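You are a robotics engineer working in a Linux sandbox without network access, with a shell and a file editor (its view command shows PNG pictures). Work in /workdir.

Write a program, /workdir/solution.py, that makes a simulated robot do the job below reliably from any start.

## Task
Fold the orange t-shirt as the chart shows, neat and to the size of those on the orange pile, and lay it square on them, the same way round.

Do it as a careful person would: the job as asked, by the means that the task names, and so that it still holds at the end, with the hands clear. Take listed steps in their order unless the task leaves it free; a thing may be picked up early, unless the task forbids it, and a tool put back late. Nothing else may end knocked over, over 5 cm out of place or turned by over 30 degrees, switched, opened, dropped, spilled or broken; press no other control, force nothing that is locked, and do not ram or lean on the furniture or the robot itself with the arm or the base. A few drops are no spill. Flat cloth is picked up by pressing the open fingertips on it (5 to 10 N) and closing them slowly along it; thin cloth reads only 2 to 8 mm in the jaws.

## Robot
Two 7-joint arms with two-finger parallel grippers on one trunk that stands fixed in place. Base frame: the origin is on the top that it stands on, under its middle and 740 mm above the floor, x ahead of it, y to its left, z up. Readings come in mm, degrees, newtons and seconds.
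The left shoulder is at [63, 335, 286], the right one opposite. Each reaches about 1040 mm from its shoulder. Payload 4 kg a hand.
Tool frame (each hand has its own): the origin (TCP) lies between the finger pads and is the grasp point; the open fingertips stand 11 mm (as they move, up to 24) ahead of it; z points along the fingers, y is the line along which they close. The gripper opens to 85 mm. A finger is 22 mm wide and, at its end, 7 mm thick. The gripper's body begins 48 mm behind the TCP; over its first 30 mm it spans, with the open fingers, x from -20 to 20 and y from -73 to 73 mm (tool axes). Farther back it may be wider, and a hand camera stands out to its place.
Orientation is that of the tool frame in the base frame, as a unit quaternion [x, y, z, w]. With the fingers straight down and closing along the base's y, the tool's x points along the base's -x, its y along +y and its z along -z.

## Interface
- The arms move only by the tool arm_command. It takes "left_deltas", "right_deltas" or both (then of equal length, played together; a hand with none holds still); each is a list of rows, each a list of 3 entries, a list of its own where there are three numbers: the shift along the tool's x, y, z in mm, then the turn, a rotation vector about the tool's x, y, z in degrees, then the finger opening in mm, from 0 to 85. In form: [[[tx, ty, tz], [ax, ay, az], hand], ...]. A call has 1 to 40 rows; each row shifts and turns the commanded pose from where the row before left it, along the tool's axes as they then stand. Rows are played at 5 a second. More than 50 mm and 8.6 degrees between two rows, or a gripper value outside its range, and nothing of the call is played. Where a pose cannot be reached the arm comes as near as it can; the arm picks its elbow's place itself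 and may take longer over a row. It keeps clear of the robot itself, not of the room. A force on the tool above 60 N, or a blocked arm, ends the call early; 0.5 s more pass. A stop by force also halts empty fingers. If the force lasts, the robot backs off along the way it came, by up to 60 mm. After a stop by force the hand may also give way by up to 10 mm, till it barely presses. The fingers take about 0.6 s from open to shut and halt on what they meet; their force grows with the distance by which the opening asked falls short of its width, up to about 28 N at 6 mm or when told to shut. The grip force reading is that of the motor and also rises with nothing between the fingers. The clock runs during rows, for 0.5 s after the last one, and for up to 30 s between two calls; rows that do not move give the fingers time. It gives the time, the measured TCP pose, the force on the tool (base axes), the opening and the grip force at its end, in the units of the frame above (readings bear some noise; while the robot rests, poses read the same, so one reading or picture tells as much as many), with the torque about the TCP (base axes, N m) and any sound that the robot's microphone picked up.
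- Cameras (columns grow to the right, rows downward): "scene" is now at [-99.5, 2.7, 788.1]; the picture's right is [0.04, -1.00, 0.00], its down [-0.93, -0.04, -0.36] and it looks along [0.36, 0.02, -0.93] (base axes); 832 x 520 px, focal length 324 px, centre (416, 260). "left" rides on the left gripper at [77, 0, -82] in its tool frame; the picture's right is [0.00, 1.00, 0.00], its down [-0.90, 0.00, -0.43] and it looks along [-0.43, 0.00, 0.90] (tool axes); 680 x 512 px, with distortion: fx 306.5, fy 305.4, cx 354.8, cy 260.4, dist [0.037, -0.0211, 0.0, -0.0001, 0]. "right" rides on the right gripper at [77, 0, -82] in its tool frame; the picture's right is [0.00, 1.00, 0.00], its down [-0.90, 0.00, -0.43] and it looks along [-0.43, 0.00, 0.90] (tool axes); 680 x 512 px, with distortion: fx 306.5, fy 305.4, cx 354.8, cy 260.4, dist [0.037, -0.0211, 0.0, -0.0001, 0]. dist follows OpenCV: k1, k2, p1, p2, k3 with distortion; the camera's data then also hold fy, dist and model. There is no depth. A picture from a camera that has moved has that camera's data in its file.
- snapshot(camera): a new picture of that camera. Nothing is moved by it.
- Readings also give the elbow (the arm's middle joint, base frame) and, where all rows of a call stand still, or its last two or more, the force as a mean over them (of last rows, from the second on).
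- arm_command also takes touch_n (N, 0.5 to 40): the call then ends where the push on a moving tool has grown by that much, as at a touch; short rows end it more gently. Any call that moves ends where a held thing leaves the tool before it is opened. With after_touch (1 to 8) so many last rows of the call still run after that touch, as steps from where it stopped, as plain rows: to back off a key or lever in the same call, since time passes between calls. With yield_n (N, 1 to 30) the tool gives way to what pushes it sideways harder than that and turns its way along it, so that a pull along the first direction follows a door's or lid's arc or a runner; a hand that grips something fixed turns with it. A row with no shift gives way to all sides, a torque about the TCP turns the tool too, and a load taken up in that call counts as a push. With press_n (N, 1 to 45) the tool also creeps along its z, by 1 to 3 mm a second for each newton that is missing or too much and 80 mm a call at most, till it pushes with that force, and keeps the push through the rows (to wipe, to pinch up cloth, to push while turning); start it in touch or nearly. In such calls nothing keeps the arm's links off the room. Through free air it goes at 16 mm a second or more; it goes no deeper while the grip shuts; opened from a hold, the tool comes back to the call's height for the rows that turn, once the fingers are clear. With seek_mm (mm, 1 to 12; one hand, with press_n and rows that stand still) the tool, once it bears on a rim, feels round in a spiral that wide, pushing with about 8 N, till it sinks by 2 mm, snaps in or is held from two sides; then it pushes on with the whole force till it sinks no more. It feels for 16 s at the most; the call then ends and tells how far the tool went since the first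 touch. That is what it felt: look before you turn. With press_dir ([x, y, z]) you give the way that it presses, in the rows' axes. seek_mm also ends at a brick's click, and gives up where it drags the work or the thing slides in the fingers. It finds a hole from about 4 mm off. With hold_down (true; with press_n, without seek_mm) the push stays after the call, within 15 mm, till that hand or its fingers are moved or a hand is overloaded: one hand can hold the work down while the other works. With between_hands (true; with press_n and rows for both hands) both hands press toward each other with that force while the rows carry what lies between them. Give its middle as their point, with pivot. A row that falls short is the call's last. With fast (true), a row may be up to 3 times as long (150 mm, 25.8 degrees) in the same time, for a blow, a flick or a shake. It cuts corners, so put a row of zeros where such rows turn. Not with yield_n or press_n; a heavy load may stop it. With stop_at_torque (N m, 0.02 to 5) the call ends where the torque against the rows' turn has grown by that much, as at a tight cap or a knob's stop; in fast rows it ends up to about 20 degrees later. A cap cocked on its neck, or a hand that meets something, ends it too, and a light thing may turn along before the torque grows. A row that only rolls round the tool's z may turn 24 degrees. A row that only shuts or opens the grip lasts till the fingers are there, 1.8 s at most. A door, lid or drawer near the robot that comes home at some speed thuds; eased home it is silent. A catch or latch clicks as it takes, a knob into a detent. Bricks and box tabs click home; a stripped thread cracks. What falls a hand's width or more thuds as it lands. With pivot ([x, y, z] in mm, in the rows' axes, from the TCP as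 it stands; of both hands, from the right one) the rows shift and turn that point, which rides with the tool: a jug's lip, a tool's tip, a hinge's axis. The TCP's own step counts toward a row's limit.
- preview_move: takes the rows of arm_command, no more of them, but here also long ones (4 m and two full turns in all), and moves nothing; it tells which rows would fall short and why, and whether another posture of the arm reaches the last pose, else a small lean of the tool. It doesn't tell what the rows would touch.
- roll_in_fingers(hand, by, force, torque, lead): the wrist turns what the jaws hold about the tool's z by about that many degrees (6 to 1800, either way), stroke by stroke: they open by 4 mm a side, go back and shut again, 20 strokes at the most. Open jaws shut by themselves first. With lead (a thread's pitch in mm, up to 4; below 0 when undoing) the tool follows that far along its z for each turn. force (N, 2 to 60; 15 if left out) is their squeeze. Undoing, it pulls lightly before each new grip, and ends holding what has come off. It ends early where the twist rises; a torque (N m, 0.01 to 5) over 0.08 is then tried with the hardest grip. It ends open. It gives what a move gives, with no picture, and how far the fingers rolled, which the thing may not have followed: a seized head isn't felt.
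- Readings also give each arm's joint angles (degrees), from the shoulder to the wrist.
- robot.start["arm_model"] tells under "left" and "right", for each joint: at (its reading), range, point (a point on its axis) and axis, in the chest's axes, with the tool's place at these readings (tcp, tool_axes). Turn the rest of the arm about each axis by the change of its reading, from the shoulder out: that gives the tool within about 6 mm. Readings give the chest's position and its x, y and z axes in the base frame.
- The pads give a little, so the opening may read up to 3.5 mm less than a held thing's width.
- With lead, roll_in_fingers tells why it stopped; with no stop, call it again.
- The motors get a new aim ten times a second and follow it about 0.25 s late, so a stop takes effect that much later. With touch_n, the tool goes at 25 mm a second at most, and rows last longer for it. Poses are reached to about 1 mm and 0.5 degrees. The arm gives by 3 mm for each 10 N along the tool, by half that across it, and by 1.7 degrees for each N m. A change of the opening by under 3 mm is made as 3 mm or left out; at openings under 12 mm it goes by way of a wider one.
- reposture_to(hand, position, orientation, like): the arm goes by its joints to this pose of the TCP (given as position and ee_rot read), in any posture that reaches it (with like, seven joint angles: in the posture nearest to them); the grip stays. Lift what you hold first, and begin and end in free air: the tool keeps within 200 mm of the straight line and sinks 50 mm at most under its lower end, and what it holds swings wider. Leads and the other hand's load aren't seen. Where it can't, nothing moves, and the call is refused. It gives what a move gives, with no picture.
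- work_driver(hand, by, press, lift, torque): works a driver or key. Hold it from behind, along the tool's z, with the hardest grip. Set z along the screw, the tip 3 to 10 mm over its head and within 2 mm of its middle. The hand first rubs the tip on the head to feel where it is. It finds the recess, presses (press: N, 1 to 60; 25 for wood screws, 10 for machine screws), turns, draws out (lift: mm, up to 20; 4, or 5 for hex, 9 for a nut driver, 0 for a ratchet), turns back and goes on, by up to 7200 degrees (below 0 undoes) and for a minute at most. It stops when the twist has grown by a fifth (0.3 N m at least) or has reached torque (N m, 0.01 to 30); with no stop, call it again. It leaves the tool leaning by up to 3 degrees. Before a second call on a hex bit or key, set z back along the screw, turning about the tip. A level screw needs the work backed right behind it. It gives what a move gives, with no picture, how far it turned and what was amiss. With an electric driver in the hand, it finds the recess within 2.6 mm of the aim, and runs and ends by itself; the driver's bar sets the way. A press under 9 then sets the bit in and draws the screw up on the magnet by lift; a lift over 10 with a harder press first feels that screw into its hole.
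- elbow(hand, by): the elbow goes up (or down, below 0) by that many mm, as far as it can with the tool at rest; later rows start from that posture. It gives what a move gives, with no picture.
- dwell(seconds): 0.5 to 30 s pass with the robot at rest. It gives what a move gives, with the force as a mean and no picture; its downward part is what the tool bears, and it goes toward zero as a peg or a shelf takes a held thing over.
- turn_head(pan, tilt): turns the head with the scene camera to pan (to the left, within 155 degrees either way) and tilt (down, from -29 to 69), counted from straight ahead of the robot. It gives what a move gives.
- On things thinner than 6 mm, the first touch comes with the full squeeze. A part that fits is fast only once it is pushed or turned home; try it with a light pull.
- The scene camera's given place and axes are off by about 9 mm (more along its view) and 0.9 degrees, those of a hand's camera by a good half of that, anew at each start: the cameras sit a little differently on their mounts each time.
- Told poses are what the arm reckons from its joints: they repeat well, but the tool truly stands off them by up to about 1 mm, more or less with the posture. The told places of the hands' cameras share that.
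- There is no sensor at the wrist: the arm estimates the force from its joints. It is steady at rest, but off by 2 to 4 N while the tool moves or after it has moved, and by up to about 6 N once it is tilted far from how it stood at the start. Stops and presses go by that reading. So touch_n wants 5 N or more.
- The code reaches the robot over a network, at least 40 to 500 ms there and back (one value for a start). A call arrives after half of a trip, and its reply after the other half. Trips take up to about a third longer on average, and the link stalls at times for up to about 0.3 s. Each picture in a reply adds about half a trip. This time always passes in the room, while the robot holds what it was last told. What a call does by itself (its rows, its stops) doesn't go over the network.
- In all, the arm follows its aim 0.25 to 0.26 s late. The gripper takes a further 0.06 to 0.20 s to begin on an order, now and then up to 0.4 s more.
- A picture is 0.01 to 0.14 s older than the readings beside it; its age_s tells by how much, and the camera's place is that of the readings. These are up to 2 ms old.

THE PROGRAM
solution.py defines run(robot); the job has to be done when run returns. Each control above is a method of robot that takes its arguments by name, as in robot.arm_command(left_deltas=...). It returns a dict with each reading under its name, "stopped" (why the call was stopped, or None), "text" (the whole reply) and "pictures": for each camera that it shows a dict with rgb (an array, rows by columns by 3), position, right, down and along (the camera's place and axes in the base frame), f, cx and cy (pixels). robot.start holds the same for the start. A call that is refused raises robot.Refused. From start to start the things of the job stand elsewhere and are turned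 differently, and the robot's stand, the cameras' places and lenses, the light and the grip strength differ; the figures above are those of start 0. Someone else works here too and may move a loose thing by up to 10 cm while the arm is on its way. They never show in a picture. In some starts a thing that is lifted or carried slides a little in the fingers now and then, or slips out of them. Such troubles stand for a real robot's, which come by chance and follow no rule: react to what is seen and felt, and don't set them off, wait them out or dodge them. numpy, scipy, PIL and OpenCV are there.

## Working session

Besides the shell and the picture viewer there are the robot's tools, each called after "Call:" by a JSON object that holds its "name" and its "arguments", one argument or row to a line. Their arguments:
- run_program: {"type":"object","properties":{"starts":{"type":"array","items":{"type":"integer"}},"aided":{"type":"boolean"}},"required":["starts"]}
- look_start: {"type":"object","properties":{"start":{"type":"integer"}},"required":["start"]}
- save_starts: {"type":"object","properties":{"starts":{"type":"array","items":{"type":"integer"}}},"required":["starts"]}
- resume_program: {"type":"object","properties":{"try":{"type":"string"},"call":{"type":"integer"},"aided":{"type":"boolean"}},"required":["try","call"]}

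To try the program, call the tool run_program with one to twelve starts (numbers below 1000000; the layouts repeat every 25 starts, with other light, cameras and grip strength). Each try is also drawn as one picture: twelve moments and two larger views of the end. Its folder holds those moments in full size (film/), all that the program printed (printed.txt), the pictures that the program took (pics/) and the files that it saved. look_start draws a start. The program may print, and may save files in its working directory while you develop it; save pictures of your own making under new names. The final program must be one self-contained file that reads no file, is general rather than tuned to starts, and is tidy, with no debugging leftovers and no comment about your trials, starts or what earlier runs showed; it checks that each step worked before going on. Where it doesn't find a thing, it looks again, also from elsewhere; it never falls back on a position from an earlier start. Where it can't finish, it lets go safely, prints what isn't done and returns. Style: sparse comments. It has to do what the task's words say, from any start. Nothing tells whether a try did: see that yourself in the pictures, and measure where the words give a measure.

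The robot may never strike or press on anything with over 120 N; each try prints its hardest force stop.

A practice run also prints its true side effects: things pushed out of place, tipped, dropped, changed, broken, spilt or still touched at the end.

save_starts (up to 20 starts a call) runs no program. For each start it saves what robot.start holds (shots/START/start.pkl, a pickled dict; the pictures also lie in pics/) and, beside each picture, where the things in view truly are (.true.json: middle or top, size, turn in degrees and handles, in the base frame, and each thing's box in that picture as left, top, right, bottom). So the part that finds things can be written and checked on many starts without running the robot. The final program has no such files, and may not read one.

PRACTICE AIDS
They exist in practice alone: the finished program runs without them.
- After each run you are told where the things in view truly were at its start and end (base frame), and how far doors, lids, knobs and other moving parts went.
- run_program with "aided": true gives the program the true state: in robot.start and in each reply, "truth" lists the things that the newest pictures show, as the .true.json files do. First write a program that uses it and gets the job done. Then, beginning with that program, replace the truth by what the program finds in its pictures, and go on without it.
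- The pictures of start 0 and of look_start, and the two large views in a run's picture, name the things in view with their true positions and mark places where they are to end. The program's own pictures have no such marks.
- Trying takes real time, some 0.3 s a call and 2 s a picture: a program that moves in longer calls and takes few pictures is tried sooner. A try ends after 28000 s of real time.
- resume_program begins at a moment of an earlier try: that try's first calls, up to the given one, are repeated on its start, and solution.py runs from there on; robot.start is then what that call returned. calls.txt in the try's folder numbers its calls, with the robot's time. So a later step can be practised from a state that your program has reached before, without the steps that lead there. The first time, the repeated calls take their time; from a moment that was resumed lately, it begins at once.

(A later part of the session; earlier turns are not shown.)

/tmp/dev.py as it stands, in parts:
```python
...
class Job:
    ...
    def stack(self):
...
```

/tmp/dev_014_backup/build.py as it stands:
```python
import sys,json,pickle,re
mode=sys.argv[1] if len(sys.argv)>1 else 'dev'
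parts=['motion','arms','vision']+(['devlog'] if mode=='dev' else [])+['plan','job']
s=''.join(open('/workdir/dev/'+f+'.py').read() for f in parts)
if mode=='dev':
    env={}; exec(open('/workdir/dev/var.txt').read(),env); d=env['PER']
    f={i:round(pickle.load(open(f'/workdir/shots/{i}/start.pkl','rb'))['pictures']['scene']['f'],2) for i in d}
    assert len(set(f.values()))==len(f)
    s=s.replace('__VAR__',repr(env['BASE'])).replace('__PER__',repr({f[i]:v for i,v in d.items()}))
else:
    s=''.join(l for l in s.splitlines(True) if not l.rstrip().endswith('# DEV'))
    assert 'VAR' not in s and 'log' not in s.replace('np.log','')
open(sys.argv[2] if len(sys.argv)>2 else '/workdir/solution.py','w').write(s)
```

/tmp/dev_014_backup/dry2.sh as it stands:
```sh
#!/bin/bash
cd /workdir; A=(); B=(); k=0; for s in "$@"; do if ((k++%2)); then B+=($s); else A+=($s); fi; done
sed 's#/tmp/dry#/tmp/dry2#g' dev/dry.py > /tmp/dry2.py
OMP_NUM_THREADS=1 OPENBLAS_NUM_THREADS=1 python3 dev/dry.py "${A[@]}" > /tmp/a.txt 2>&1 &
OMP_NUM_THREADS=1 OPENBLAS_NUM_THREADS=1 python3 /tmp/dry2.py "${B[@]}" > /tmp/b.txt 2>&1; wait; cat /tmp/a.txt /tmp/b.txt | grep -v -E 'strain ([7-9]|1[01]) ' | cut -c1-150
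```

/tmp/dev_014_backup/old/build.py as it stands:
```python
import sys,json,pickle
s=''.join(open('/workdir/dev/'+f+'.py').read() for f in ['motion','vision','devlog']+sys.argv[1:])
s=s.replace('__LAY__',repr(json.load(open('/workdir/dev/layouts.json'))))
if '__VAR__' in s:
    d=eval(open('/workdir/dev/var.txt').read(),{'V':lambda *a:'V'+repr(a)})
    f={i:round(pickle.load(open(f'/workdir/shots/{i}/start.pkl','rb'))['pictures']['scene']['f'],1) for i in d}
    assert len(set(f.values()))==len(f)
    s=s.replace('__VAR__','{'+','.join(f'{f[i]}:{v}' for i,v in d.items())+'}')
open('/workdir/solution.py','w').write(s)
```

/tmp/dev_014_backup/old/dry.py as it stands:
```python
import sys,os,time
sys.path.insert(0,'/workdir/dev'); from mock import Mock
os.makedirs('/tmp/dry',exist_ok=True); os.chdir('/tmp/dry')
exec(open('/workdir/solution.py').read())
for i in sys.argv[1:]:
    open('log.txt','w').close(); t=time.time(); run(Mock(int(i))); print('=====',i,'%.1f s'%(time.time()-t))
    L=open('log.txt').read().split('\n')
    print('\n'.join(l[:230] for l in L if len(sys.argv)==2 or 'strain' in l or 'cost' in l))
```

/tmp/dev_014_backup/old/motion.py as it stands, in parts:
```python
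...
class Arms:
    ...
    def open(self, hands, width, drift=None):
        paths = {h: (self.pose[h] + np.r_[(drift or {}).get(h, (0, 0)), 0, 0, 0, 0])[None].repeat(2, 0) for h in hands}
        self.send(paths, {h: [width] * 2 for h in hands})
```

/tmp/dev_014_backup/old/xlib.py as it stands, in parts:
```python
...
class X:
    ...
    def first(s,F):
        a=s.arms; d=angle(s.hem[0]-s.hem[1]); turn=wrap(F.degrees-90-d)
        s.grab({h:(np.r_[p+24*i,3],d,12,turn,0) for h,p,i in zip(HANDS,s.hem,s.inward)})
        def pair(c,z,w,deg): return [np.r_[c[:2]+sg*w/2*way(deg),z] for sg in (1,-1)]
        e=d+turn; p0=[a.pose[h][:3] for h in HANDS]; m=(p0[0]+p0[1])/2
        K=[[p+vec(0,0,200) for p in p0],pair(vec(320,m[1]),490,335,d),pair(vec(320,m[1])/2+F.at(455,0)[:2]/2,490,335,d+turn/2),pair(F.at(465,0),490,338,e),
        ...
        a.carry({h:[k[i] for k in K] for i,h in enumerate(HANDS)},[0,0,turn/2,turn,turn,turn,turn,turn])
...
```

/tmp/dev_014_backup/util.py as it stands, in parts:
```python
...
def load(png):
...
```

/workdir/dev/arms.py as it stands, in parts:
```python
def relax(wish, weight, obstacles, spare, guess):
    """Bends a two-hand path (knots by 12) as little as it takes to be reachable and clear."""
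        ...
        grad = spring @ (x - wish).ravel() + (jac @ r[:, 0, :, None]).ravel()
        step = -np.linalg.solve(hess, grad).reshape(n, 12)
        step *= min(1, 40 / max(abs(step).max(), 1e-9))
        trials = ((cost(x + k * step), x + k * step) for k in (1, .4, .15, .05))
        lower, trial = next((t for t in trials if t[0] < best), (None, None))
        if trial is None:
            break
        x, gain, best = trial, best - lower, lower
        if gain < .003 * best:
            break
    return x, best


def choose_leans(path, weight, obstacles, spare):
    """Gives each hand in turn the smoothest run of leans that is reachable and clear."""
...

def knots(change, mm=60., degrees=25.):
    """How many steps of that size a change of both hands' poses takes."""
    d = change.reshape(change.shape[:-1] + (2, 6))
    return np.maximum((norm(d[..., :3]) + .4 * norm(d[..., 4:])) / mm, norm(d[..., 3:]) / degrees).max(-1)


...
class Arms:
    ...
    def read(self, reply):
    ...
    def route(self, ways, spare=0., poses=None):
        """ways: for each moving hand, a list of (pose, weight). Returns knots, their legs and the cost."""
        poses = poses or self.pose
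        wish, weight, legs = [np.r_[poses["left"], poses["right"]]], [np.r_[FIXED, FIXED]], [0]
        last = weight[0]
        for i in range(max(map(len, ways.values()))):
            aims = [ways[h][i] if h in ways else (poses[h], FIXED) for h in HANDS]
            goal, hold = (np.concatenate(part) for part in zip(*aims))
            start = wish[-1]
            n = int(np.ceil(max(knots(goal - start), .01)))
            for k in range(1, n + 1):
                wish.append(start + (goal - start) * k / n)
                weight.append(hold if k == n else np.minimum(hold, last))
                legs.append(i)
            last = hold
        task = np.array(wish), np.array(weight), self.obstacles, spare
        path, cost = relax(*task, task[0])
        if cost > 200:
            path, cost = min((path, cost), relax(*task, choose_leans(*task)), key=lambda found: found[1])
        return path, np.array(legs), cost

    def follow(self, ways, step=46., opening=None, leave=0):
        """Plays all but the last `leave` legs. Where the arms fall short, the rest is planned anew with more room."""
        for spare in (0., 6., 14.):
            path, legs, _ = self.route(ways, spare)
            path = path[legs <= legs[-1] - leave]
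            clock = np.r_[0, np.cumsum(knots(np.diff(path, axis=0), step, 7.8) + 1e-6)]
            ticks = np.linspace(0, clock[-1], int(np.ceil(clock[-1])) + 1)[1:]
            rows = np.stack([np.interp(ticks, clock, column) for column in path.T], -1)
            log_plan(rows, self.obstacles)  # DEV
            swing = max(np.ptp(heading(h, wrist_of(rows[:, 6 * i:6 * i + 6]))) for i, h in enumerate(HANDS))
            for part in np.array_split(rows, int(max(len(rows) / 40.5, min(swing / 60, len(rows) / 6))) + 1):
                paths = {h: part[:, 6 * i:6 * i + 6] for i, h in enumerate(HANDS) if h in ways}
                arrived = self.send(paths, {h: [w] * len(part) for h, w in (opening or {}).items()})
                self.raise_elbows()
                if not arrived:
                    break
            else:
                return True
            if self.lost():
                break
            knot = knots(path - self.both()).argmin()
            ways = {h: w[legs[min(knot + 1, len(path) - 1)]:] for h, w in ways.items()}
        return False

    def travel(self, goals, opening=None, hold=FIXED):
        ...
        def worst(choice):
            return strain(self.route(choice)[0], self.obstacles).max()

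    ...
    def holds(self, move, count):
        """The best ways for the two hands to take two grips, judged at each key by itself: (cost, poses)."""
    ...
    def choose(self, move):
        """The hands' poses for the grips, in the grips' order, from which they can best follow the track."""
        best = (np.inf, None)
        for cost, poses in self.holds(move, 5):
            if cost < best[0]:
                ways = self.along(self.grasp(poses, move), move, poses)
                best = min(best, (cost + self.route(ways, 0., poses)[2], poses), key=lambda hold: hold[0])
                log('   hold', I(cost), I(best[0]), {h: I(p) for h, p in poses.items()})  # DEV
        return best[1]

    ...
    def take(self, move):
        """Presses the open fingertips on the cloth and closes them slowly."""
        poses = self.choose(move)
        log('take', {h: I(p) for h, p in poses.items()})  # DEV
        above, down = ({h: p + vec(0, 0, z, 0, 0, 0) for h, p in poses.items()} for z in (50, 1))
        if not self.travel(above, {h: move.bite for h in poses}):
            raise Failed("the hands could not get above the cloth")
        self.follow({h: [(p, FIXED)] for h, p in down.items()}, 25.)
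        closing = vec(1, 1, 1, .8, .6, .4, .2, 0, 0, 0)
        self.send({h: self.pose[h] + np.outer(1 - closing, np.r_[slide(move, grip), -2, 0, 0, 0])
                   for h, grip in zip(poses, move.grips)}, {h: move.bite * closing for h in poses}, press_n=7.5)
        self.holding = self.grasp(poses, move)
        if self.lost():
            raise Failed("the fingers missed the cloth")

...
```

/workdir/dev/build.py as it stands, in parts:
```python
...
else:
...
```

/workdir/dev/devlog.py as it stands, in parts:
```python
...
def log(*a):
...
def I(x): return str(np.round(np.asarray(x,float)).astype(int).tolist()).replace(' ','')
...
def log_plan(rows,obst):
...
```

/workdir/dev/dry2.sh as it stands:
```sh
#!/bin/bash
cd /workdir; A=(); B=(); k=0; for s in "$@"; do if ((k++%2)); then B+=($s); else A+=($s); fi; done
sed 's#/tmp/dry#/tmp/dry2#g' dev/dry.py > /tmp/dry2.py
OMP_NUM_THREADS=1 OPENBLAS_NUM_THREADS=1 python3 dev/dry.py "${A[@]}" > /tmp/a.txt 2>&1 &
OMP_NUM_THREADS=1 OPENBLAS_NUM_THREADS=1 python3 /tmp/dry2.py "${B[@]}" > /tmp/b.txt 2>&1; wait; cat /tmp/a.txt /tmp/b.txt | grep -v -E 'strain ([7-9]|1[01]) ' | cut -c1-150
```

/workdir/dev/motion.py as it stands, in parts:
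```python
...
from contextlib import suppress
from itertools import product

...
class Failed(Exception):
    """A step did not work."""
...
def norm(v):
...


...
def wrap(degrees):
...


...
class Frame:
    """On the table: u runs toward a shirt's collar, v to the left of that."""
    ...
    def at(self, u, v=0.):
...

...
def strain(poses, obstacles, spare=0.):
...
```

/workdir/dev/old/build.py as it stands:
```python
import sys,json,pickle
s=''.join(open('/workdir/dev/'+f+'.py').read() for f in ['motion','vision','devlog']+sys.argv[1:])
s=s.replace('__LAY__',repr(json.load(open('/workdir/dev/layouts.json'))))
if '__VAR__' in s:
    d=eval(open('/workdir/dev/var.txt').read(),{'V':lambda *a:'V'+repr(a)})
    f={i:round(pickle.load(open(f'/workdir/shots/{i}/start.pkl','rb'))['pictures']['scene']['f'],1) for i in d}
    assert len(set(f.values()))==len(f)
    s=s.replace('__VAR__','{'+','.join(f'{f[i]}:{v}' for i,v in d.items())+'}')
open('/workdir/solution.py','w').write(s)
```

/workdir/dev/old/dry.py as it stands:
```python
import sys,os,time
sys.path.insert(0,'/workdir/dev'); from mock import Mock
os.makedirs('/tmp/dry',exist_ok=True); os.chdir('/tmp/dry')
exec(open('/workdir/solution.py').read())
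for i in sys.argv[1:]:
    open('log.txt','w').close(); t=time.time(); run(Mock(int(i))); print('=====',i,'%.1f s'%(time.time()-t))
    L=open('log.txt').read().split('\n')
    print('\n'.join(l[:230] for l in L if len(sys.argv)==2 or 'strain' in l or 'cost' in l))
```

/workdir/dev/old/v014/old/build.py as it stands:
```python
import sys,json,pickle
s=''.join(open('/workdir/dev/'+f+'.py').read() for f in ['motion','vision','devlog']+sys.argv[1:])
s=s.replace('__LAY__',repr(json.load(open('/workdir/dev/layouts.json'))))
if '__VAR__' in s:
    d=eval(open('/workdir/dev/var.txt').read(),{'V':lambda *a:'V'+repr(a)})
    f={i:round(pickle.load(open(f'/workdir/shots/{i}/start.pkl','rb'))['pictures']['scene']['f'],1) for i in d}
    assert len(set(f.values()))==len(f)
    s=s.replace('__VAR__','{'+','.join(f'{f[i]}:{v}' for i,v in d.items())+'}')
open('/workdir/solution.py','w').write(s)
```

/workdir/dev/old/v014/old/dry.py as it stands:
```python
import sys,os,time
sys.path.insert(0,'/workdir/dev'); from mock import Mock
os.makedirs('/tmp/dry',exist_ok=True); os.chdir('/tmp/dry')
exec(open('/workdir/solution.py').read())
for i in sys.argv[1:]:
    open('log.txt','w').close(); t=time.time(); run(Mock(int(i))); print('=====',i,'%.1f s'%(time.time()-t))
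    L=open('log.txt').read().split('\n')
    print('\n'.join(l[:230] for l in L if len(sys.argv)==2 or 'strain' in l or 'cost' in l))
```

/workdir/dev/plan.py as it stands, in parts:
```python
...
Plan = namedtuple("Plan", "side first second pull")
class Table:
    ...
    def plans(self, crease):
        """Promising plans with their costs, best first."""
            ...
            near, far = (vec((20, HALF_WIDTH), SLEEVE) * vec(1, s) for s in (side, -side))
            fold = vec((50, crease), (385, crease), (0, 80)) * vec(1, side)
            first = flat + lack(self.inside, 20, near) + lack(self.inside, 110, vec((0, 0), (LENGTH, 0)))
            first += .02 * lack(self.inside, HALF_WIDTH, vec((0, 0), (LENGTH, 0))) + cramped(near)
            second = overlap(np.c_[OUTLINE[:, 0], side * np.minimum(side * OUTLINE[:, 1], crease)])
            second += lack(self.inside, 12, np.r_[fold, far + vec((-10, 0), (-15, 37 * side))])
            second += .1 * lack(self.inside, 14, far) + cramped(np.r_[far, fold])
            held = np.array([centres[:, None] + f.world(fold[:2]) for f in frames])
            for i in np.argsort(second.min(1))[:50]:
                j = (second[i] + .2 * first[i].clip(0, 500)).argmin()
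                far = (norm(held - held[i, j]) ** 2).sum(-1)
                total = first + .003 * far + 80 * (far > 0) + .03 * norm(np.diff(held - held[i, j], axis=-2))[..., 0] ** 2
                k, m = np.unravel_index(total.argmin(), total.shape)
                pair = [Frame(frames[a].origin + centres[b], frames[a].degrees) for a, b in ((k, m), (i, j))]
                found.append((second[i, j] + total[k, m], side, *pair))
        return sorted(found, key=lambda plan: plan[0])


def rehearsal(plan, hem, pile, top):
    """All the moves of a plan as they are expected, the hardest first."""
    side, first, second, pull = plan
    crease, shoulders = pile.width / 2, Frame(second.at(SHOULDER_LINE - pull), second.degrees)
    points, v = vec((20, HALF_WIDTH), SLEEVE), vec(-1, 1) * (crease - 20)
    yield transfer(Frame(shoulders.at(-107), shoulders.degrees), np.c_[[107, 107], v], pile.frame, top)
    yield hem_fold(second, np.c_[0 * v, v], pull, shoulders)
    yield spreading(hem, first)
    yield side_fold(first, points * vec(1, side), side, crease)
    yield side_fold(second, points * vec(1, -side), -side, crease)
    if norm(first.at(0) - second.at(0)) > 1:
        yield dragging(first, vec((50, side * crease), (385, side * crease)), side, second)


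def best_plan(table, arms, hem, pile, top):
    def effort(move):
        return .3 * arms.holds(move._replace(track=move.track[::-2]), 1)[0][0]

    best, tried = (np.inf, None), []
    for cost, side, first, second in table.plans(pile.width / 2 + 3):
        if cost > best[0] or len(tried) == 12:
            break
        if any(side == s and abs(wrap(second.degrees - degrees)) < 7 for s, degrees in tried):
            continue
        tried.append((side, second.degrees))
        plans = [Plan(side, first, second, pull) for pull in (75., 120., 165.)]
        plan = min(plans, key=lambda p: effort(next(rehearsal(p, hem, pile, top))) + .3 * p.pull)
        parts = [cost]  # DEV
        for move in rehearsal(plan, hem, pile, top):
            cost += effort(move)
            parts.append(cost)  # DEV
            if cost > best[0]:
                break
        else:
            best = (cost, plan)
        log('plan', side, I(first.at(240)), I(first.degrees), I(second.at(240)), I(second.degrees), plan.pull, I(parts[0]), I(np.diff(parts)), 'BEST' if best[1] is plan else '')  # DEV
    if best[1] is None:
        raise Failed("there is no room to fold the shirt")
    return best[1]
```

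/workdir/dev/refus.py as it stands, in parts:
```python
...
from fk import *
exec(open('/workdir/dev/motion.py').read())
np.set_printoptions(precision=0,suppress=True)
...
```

```bash
cd /workdir && (OMP_NUM_THREADS=1 python3 dev/dry.py 17 | grep -v '^t=' | cut -c1-170 | tail -45); (OMP_NUM_THREADS=1 python3 dev/dry.py 6 | grep -v '^t=' | cut -c1-170 | tail -32)
```

```text
plan -1 [310,-170] 320 [250,-230] 320 75.0 175 [25,13,17,2,1,1] BEST
plan -1 [270,-160] 328 [210,-210] 328 75.0 189 [21,730] 
plan 1 [300,-180] 124 [230,-230] 128 75.0 196 [28,403] 
   hold 103 874 {'right': '[269,-56,4,240,0,0]', 'left': '[498,-190,5,60,-2,-3]'}
   hold 116 874 {'left': '[269,-56,4,60,0,0]', 'right': '[500,-186,4,60,0,0]'}
   hold 117 874 {'left': '[269,-56,4,60,0,0]', 'right': '[500,-186,4,240,0,0]'}
   hold 201 874 {'right': '[272,-48,6,72,2,8]', 'left': '[500,-186,4,60,0,0]'}
   hold 666 874 {'right': '[269,-56,4,240,0,0]', 'left': '[498,-190,5,240,-2,-3]'}
take {'right': '[269,-56,4,240,0,0]', 'left': '[498,-190,5,60,-2,-3]'}
   plan strain 31 row 7/14 pair (4, 4) at [418,-152,228,61,-7,-2,308,-247,261,204,9,5]
## flat t=0 [[245, -35, 2], [530, -197, 2], [309, -351, 1], [230, -321, 1]] [307, -311, 35] top 104.0 c [[245, -35, 2], [202, -323, 28], [333, -353, 12], [471, -87, 3]]
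side -1 True [127,-16] -40 [[20,-176],[362,-259]]
   hold 6 6 {'left': '[34,-159,4,140,0,0]', 'right': '[237,-436,6,140,-6,5]'}
take {'left': '[34,-159,4,140,0,0]', 'right': '[237,-436,6,140,-6,5]'}
## drag t=0 [[245, -35, 2], [530, -197, 2], [309, -351, 1], [230, -321, 1]] [307, -311, 35] top 104.0 c [[245, -35, 2], [202, -323, 28], [333, -353, 12], [471, -87, 3]]
drag [[50,-104],[385,-105]]
   hold 1 27 {'left': '[103,-123,7,140,0,0]', 'right': '[360,-338,7,140,0,0]'}
   hold 12 27 {'left': '[103,-123,7,140,0,0]', 'right': '[360,-338,7,320,0,0]'}
   hold 17 26 {'left': '[103,-123,7,-40,0,0]', 'right': '[360,-338,7,140,0,0]'}
   hold 22 26 {'right': '[110,-131,9,130,8,-9]', 'left': '[367,-343,9,140,6,-5]'}
take {'left': '[103,-123,7,-40,0,0]', 'right': '[360,-338,7,140,0,0]'}
## half t=0 [[245, -35, 2], [530, -197, 2], [309, -351, 1], [230, -321, 1]] [307, -311, 35] top 104.0 c [[245, -35, 2], [202, -323, 28], [333, -353, 12], [471, -87, 3]]
side 1 True [67,-77] -40 [[20,176],[362,257]]
   hold 1 4 {'left': '[190,41,4,140,0,0]', 'right': '[505,-116,4,140,0,0]'}
   hold 3 4 {'right': '[190,41,4,140,0,0]', 'left': '[505,-116,4,140,0,0]'}
take {'left': '[190,41,4,140,0,0]', 'right': '[505,-116,4,140,0,0]'}
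## strip t=0 [[245, -35, 2], [530, -197, 2], [309, -351, 1], [230, -321, 1]] [307, -311, 35] top 104.0 c [[245, -35, 2], [202, -323, 28], [333, -353, 12], [471, -87, 3]]
strip ['-104', '-104', '-104', '-104', '104', '104', '104', '104']
   hold 68 327 {'left': '[15,-150,9,50,-5,-6]', 'right': '[116,-24,11,220,-15,-13]'}
   hold 80 99 {'right': '[13,-152,10,230,-10,-12]', 'left': '[118,-25,12,230,-18,-22]'}
   hold 92 99 {'left': '[16,-151,9,240,-4,-7]', 'right': '[116,-24,11,220,-15,-13]'}
take {'right': '[13,-152,10,230,-10,-12]', 'left': '[118,-25,12,230,-18,-22]'}
## lift t=0 [[245, -35, 2], [530, -197, 2], [309, -351, 1], [230, -321, 1]] [307, -311, 35] top 104.0 c [[245, -35, 2], [202, -323, 28], [333, -353, 12], [471, -87, 3]]
shoulders 75.0 [0,0] 0
pile [623,-531] -129.0 [231,207]
## pack t=0 [[245, -35, 2], [530, -197, 2], [309, -351, 1], [230, -321, 1]] [307, -311, 35] top 104.0 c [[245, -35, 2], [202, -323, 28], [333, -353, 12], [471, -87, 3]]
pack [286,-258] -40 [235,205] [[107,-80],[107,80]]
   hold 144 1523 {'right': '[306,-379,8,50,-9,8]', 'left': '[404,-265,11,60,-18,-8]'}
   hold 305 1523 {'right': '[313,-371,12,230,6,26]', 'left': '[405,-265,12,60,-22,-15]'}
   hold 1006 1523 {'right': '[306,-379,8,50,-9,8]', 'left': '[404,-265,11,240,-18,-8]'}
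   hold 1086 1523 {'right': '[309,-375,9,230,-7,11]', 'left': '[404,-265,11,240,-18,-8]'}
take {'right': '[306,-379,8,50,-9,8]', 'left': '[404,-265,11,60,-18,-8]'}
## end t=0 [[245, -35, 2], [530, -197, 2], [309, -351, 1], [230, -321, 1]] [307, -311, 35] top 104.0 c [[245, -35, 2], [202, -323, 28], [333, -353, 12], [471, -87, 3]]
end ('[-2,7]', '[216,194]', '[0,5]')

   hold 100 161 {'left': '[39,148,10,-42,-12,11]', 'right': '[252,-124,7,128,0,0]'}
take {'left': '[40,149,10,128,-10,13]', 'right': '[252,-124,7,128,0,0]'}
   plan strain 9 row 1/4 L ball/cap (4, 6) at [-15,102,14,134,16,-6,178,-186,14,124,5,-14]
## half t=0 [[208, 95, 2], [401, -171, 2], [135, -219, 1], [77, -159, 1]] [150, -182, 35] top 105.0 c [[208, 95, 2], [50, -149, 28], [157, -231, 12], [393, -46, 3]]
side 1 True [46,190] -56 [[20,176],[346,-104]]
   hold 68 138 {'left': '[191,275,8,134,-14,14]', 'right': '[151,-169,7,294,6,-15]'}
   hold 106 138 {'right': '[191,275,9,134,-19,20]', 'left': '[153,-168,8,124,13,-20]'}
   hold 114 138 {'left': '[191,275,8,134,-14,14]', 'right': '[153,-168,7,124,9,-13]'}
   hold 120 138 {'right': '[191,275,9,314,-19,20]', 'left': '[153,-168,8,124,13,-20]'}
take {'left': '[191,275,8,134,-14,14]', 'right': '[151,-169,7,294,6,-15]'}
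## strip t=0 [[208, 95, 2], [401, -171, 2], [135, -219, 1], [77, -159, 1]] [150, -182, 35] top 105.0 c [[208, 95, 2], [50, -149, 28], [157, -231, 12], [393, -46, 3]]
strip ['-104', '-104', '-104', '-104', '104', '104', '104', '104']
   hold 110 299 {'left': '[-10,144,11,34,17,11]', 'right': '[126,237,11,224,17,17]'}
   hold 136 202 {'left': '[-8,142,9,204,11,5]', 'right': '[110,226,13,204,-29,-13]'}
   hold 145 179 {'right': '[-22,135,8,214,-3,-2]', 'left': '[111,226,14,204,-37,-16]'}
   hold 165 179 {'right': '[-22,135,8,394,-3,-2]', 'left': '[111,226,14,204,-37,-16]'}
take {'right': '[-22,135,8,214,-3,-2]', 'left': '[111,226,14,204,-37,-16]'}
## lift t=0 [[208, 95, 2], [401, -171, 2], [135, -219, 1], [77, -159, 1]] [150, -182, 35] top 105.0 c [[208, 95, 2], [50, -149, 28], [157, -231, 12], [393, -46, 3]]
shoulders 75.0 [0,0] 0
pile [439,-375] -136.0 [231,207]
## pack t=0 [[208, 95, 2], [401, -171, 2], [135, -219, 1], [77, -159, 1]] [150, -182, 35] top 105.0 c [[208, 95, 2], [50, -149, 28], [157, -231, 12], [393, -46, 3]]
pack [206,-45] -56 [234,205] [[107,-80],[107,80]]
   hold 109 1489 {'left': '[188,-169,9,34,-10,8]', 'right': '[324,-77,8,224,-8,9]'}
   hold 837 1489 {'right': '[185,-172,10,224,-14,3]', 'left': '[316,-83,12,214,-27,-3]'}
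   hold 1096 1489 {'left': '[184,-174,10,224,-17,0]', 'right': '[316,-83,12,214,-27,-3]'}
   hold 1379 1489 {'left': '[184,-170,10,24,-12,8]', 'right': '[318,-83,10,44,-14,3]'}
take {'left': '[188,-169,9,34,-10,8]', 'right': '[324,-77,8,224,-8,9]'}
   plan strain 9 row 21/23 pair (9, 10) at [195,-137,115,42,-7,6,328,-97,117,221,-9,9]
   plan strain 94 row 32/51 pair (9, 9) at [503,-286,286,114,23,-18,438,-138,286,304,12,10]
## end t=0 [[208, 95, 2], [401, -171, 2], [135, -219, 1], [77, -159, 1]] [150, -182, 35] top 105.0 c [[208, 95, 2], [50, -149, 28], [157, -231, 12], [393, -46, 3]]
end ('[-5,6]', '[216,193]', '[-2,4]')
```

```bash
cd /workdir && python3 - <<'E'
import pickle
s=pickle.load(open('shots/0/start.pkl','rb'))
for j in s['arm_model']['left']['joints'] if 'joints' in s['arm_model']['left'] else s['arm_model']['left']: print(j)
E
cat dev/layouts.json | python3 -c "
import json,sys
for k,v in json.load(sys.stdin).items(): print(k,v)"
```

```text
at
range
point
axis
slides
tcp
tool_axes
0 {'a': 0, 'edge': 364.0, 'pile': [114.0, -535.0], 'pyaw': 108.0, 'hem': [[191.0, 34.0], [239.0, -290.0]]}
1 {'a': 45, 'edge': 362.0, 'pile': [573.0, -408.0], 'pyaw': 156.0, 'hem': [[253.0, 26.0], [509.0, -178.0]]}
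2 {'a': 0, 'edge': 436.0, 'pile': [225.0, -543.0], 'pyaw': 103.0, 'hem': [[353.0, -46.0], [296.0, -369.0]]}
3 {'a': 45, 'edge': 320.0, 'pile': [473.0, -360.0], 'pyaw': 125.0, 'hem': [[156.0, 58.0], [407.0, -152.0]]}
4 {'a': 0, 'edge': 434.0, 'pile': [148.0, -612.0], 'pyaw': 115.0, 'hem': [[317.0, -39.0], [286.0, -365.0]]}
5 {'a': 180, 'edge': 86.0, 'pile': [152.0, 526.0], 'pyaw': -77.0, 'hem': [[174.0, -39.0], [39.0, 260.0]]}
6 {'a': 45, 'edge': 336.0, 'pile': [439.0, -375.0], 'pyaw': 134.0, 'hem': [[208.0, 95.0], [401.0, -171.0]]}
7 {'a': 0, 'edge': 426.0, 'pile': [210.0, -549.0], 'pyaw': 69.0, 'hem': [[260.0, -23.0], [272.0, -350.0]]}
8 {'a': 45, 'edge': 324.0, 'pile': [589.0, -475.0], 'pyaw': 134.0, 'hem': [[307.0, -57.0], [559.0, -266.0]]}
9 {'a': 0, 'edge': 374.0, 'pile': [149.0, -533.0], 'pyaw': 78.0, 'hem': [[221.0, 3.0], [243.0, -324.0]]}
10 {'a': 0, 'edge': 434.0, 'pile': [165.0, -574.0], 'pyaw': 67.0, 'hem': [[340.0, -89.0], [257.0, -406.0]]}
11 {'a': 0, 'edge': 384.0, 'pile': [119.0, -541.0], 'pyaw': 118.0, 'hem': [[229.0, -12.0], [262.0, -339.0]]}
12 {'a': 0, 'edge': 442.0, 'pile': [187.0, -602.0], 'pyaw': 74.0, 'hem': [[332.0, -71.0], [209.0, -375.0]]}
13 {'a': 0, 'edge': 424.0, 'pile': [215.0, -557.0], 'pyaw': 109.0, 'hem': [[293.0, 21.0], [332.0, -305.0]]}
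14 {'a': 0, 'edge': 386.0, 'pile': [198.0, -560.0], 'pyaw': 97.0, 'hem': [[277.0, 6.0], [263.0, -321.0]]}
15 {'a': 0, 'edge': 418.0, 'pile': [187.0, -582.0], 'pyaw': 113.0, 'hem': [[335.0, -54.0], [247.0, -370.0]]}
16 {'a': 45, 'edge': 325.0, 'pile': [498.0, -345.0], 'pyaw': 137.0, 'hem': [[233.0, 99.0], [356.0, -205.0]]}
17 {'a': 45, 'edge': 298.0, 'pile': [623.0, -531.0], 'pyaw': 141.0, 'hem': [[245.0, -35.0], [530.0, -197.0]]}
18 {'a': 0, 'edge': 440.0, 'pile': [223.0, -596.0], 'pyaw': 70.0, 'hem': [[313.0, -73.0], [211.0, -385.0]]}
19 {'a': 0, 'edge': 398.0, 'pile': [149.0, -562.0], 'pyaw': 81.0, 'hem': [[234.0, -16.0], [203.0, -343.0]]}
20 {'a': 0, 'edge': 370.0, 'pile': [124.0, -547.0], 'pyaw': 94.0, 'hem': [[209.0, 0.0], [213.0, -328.0]]}
21 {'a': 0, 'edge': 444.0, 'pile': [241.0, -556.0], 'pyaw': 100.0, 'hem': [[345.0, -24.0], [314.0, -351.0]]}
22 {'a': 0, 'edge': 420.0, 'pile': [212.0, -612.0], 'pyaw': 108.0, 'hem': [[354.0, -80.0], [280.0, -399.0]]}
23 {'a': 45, 'edge': 348.0, 'pile': [484.0, -312.0], 'pyaw': 141.0, 'hem': [[204.0, 109.0], [357.0, -181.0]]}
24 {'a': 45, 'edge': 340.0, 'pile': [661.0, -464.0], 'pyaw': 121.0, 'hem': [[338.0, -71.0], [524.0, -341.0]]}
```

```bash
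cd /workdir && python3 - <<'E'
import pickle
s=pickle.load(open('shots/0/start.pkl','rb'))
for h in ('left','right'): print(s['arm_model'][h]['range'])
E
```

```text
[[-175.0, 175.0], [-126.0, 126.0], [-175.0, 175.0], [2.0, 145.0], [-175.0, 175.0], [-117.0, 117.0], [-175.0, 175.0]]
[[-175.0, 175.0], [-126.0, 126.0], [-175.0, 175.0], [2.0, 145.0], [-175.0, 175.0], [-117.0, 117.0], [-175.0, 175.0]]
```

```bash
cd /workdir && python3 - <<'E'
s=open('dev/plan.py').read()
old=s[s.index("def best_plan("):]
new='''def best_plan(table, arms, hem, pile, top):
    """Rehearses whichever plan looks best so far, roughly at first, until one stays best to its end."""
    def efforts(plan):
        rough = []
        for move in rehearsal(plan, hem, pile, top):
            rough.append((move, arms.holds(move._replace(track=move.track[::-2]), 1)[0][0]))
            yield rough[-1][1]
        for move, cost in rough[:3:2]:
            yield max(arms.choose(move)[0] - cost - 100, 0)

    queue = []
    for (cost, *places), pull in product(table.plans(pile.width / 2 + 3), (75., 120., 165.)):
        heappush(queue, (cost + .3 * pull, len(queue), Plan(*places, pull), efforts(Plan(*places, pull))))
    while queue:
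        cost, rank, plan, rest = heappop(queue)
        effort = next(rest, None)
        if effort is None:
            log('plan', plan.side, I(plan.first.at(240)), I(plan.first.degrees), I(plan.second.at(240)), I(plan.second.degrees), plan.pull, rank, I(cost), 'BEST')  # DEV
            return plan
        heappush(queue, (cost + .3 * effort, rank, plan, rest))
    raise Failed("there is no room to fold the shirt")
'''
s=s.replace(old,new)
old=s[s.index("            for i in np.argsort(second.min(1))[:50]:"):s.index("def rehearsal")]
new='''            for i in np.argsort(second.min(1))[:50]:
                j = (second[i] + .2 * first[i].clip(0, 500)).argmin()
                far = (norm(held - held[i, j]) ** 2).sum(-1)
                total = first + .003 * far + 80 * (far > 0) + .03 * norm(np.diff(held - held[i, j], axis=-2))[..., 0] ** 2
                k, m = np.unravel_index(total.argmin(), total.shape)
                pair = [Frame(frames[a].origin + centres[b], frames[a].degrees) for a, b in ((k, m), (i, j))]
                found.append((second[i, j] + total[k, m], side, *pair))
        distinct = []
        for plan in sorted(found, key=lambda plan: plan[0]):
            if all(plan[1] != other[1] or abs(wrap(plan[3].degrees - other[3].degrees)) > 7 for other in distinct):
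                distinct.append(plan)
        return distinct[:10]


'''
s=s.replace(old,new)
open('dev/plan.py','w').write(s)
m=open('dev/motion.py').read()
m=m.replace("from itertools import product","from heapq import heappop, heappush\nfrom itertools import product")
m=m.replace('''def knots(change''','''def rows_of(path, mm=46.):
    """A two-hand path in even steps that fit the rows of a command."""
    clock = np.r_[0, np.cumsum(knots(np.diff(path, axis=0), mm, 7.8) + 1e-6)]
    ticks = np.linspace(0, clock[-1], int(np.ceil(clock[-1])) + 1)[1:]
    return np.stack([np.interp(ticks, clock, column) for column in path.T], -1)


def knots(change''')
open('dev/motion.py','w').write(m)
a=open('dev/arms.py').read()
old=a[a.index("            clock = np.r_[0, np.cumsum(knots"):a.index("            log_plan(rows")]
a=a.replace(old,"            rows = rows_of(path, step)\n")
a=a.replace("return strain(self.route(choice)[0], self.obstacles).max()","return strain(rows_of(self.route(choice)[0]), self.obstacles).max()")
a=a.replace('''        """The hands' poses for the grips, in the grips' order, from which they can best follow the track."""''','''        """The cost and the hands' poses, in the grips' order, from which they can best follow the track."""''')
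a=a.replace("                log('   hold', I(cost), I(best[0]), {h: I(p) for h, p in poses.items()})  # DEV\n        return best[1]","        return best")
a=a.replace("        poses = self.choose(move)\n        log('take', {h","        cost, poses = self.choose(move)\n        log('take', I(cost), {h")
open('dev/arms.py','w').write(a)
E
python3 dev/build.py && time bash dev/dry2.sh 0 1 3 6 17 23 20 22 | tail -150
```

```text
Traceback (most recent call last):
  File "/workdir/dev/dry.py", line 44, in <module>
    try: run(m)
         ~~~^^^
  File "<string>", line 1247, in run
  File "<string>", line 1231, in work
  File "<string>", line 1096, in survey
  File "<string>", line 1024, in park
  File "<string>", line 379, in travel
  File "<string>", line 374, in worst
NameError: name 'rows_of' is not defined
===== 0 0.0 s sim 0
Traceback (most recent call last):
  File "/workdir/dev/dry.py", line 48, in <module>
    print('\n'.join(l[:200] for l in L if len(sys.argv)==2 or 'strain' in l or 'FAIL' in l)+('' if len(sys.argv)==2 else '\n'+[l for l in L if 'BEST' 
                                                                                                                              ~~~~~~~~~~~~~~~~~~~~~~~~
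IndexError: list index out of range
Traceback (most recent call last):
  File "/tmp/dry2.py", line 44, in <module>
    try: run(m)
         ~~~^^^
  File "<string>", line 1247, in run
  File "<string>", line 1231, in work
  File "<string>", line 1096, in survey
  File "<string>", line 1024, in park
  File "<string>", line 379, in travel
  File "<string>", line 374, in worst
NameError: name 'rows_of' is not defined
===== 1 0.0 s sim 0
Traceback (most recent call last):
  File "/tmp/dry2.py", line 48, in <module>
    print('\n'.join(l[:200] for l in L if len(sys.argv)==2 or 'strain' in l or 'FAIL' in l)+('' if len(sys.argv)==2 else '\n'+[l for l in L if 'BEST' 
                                                                                                                              ~~~~~~~~~~~~~~~~~~~~~~~~
IndexError: list index out of range
real	0m0.577s
user	0m1.013s
sys	0m0.111s
```

```bash
cd /workdir && python3 - <<'E'
a=open('dev/arms.py').read()
a=a.replace('''def knots(change''','''def rows_of(path, mm=46.):
    """A two-hand path in even steps that fit the rows of a command."""
    clock = np.r_[0, np.cumsum(knots(np.diff(path, axis=0), mm, 7.8) + 1e-6)]
    ticks = np.linspace(0, clock[-1], int(np.ceil(clock[-1])) + 1)[1:]
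    return np.stack([np.interp(ticks, clock, column) for column in path.T], -1)


def knots(change''')
open('dev/arms.py','w').write(a)
E
wc -l solution.py; python3 dev/build.py && time bash dev/dry2.sh 0 1 3 6 17 23 20 22 | tail -150
```

```text
1253 solution.py
===== 0 38.0 s sim 201
   plan strain 21 row 36/51 R axis at [289,-531,287,101,-17,-51,235,-398,287,109,16,0]
plan 1 [210,70] 100 [140,50] 100 120.0 1 1276 BEST
===== 3 17.0 s sim 186

plan 1 [300,-20] 132 [230,-100] 128 165.0 8 2433 BEST
===== 17 42.3 s sim 199
plan 1 [320,-140] 132 [260,-220] 136 120.0 19 707 BEST
===== 20 36.1 s sim 199
   plan strain 20 row 2/2 L near at [56,71,13,176,-21,-11,215,86,13,186,-23,-14]
   plan strain 23 row 3/48 L ball/cap (0, 5) at [61,25,79,177,-24,-20,220,39,79,185,-30,-15]
plan 1 [220,60] 92 [150,30] 96 165.0 11 1593 BEST
===== 1 92.4 s sim 179

plan -1 [280,-150] 140 [320,-80] 132 75.0 24 466 BEST
===== 6 41.1 s sim 204
   plan strain 94 row 32/51 pair (9, 9) at [503,-286,286,114,23,-18,438,-138,286,304,12,10]
plan -1 [240,50] 308 [180,-10] 304 75.0 0 1521 BEST
===== 23 47.6 s sim 197
   plan strain 93 row 34/53 pair (9, 9) at [527,-203,286,120,23,-3,449,-67,286,300,15,19]
plan -1 [240,50] 308 [180,0] 304 165.0 2 1048 BEST
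===== 22 59.4 s sim 200
   plan strain 12 row 19/55 R bend at [379,34,490,151,6,-5,208,-254,490,151,6,4]
   plan strain 12 row 16/16 L near at [73,75,62,180,-20,-12,231,101,62,190,-22,-16]
   plan strain 23 row 2/2 L near at [73,75,13,180,-20,-12,231,101,13,190,-22,-16]
plan 1 [210,70] 100 [170,40] 100 165.0 2 1051 BEST
real	4m0.929s
user	5m59.401s
sys	0m12.128s
```

```bash
cd /workdir && python3 - <<'E'
a=open('dev/arms.py').read()
old=a[a.index("        path, cost = relax(*task, task[0])"):a.index("    def follow(")]
new='''        path, cost = relax(*task, task[0])
        if cost > 200:
            path, cost = min((path, cost), relax(*task, choose_leans(*task)), key=lambda found: found[1])
        return path, np.array(legs), cost

'''
old2='''        if gain < .003 * best:
            break
    return x, best
'''
new2='''        if gain < .003 * best:
            break
    return x, best + (strain(rows_of(x), obstacles) ** 2).sum()
'''
for f in ('dev/arms.py','dev/motion.py'):
    s=open(f).read()
    if old2 in s: open(f,'w').write(s.replace(old2,new2)); print(f)
E
python3 dev/build.py && time bash dev/dry2.sh 6 23 0 11 | tail -150
```

```text
dev/arms.py
===== 6 50.5 s sim 202
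plan -1 [240,50] 308 [180,-10] 304 165.0 2 1713 BEST
===== 0 41.6 s sim 199
   plan strain 21 row 36/51 R axis at [289,-531,287,101,-17,-51,235,-398,287,109,16,0]
plan 1 [210,70] 100 [140,50] 100 120.0 1 1426 BEST
===== 23 54.1 s sim 194
plan -1 [240,50] 308 [180,0] 304 165.0 2 1265 BEST
===== 11 58.9 s sim 201
   plan strain 17 row 18/18 R ball/cap (7, 1) at [185,204,62,184,-23,-14,48,169,60,194,11,-10]
   plan strain 16 row 41/51 R axis at [256,-548,209,107,-10,-44,188,-424,209,113,19,3]
plan 1 [210,70] 100 [150,50] 104 75.0 0 1085 BEST
real	1m53.444s
user	3m17.369s
sys	0m6.492s
```

```bash
cd /workdir && cat > dev/var.txt <<'E'
BASE=dict(hem=-33,k=(36,52),gather=36,lay=((218,190),(123,125),(38,60),(-8,22)))
L2=((225,190),(130,125),(45,60),(3,22)); L3=((218,190),(115,125),(25,60),(-18,22))
PER={1:dict(lay=L2),4:dict(lay=L2),7:dict(lay=L3),8:dict(hem=-22),9:dict(hem=-22,lay=L2),13:dict(hem=-22,lay=L3),17:dict(gather=42)}
E
python3 dev/build.py
```

```text
(no output)
```

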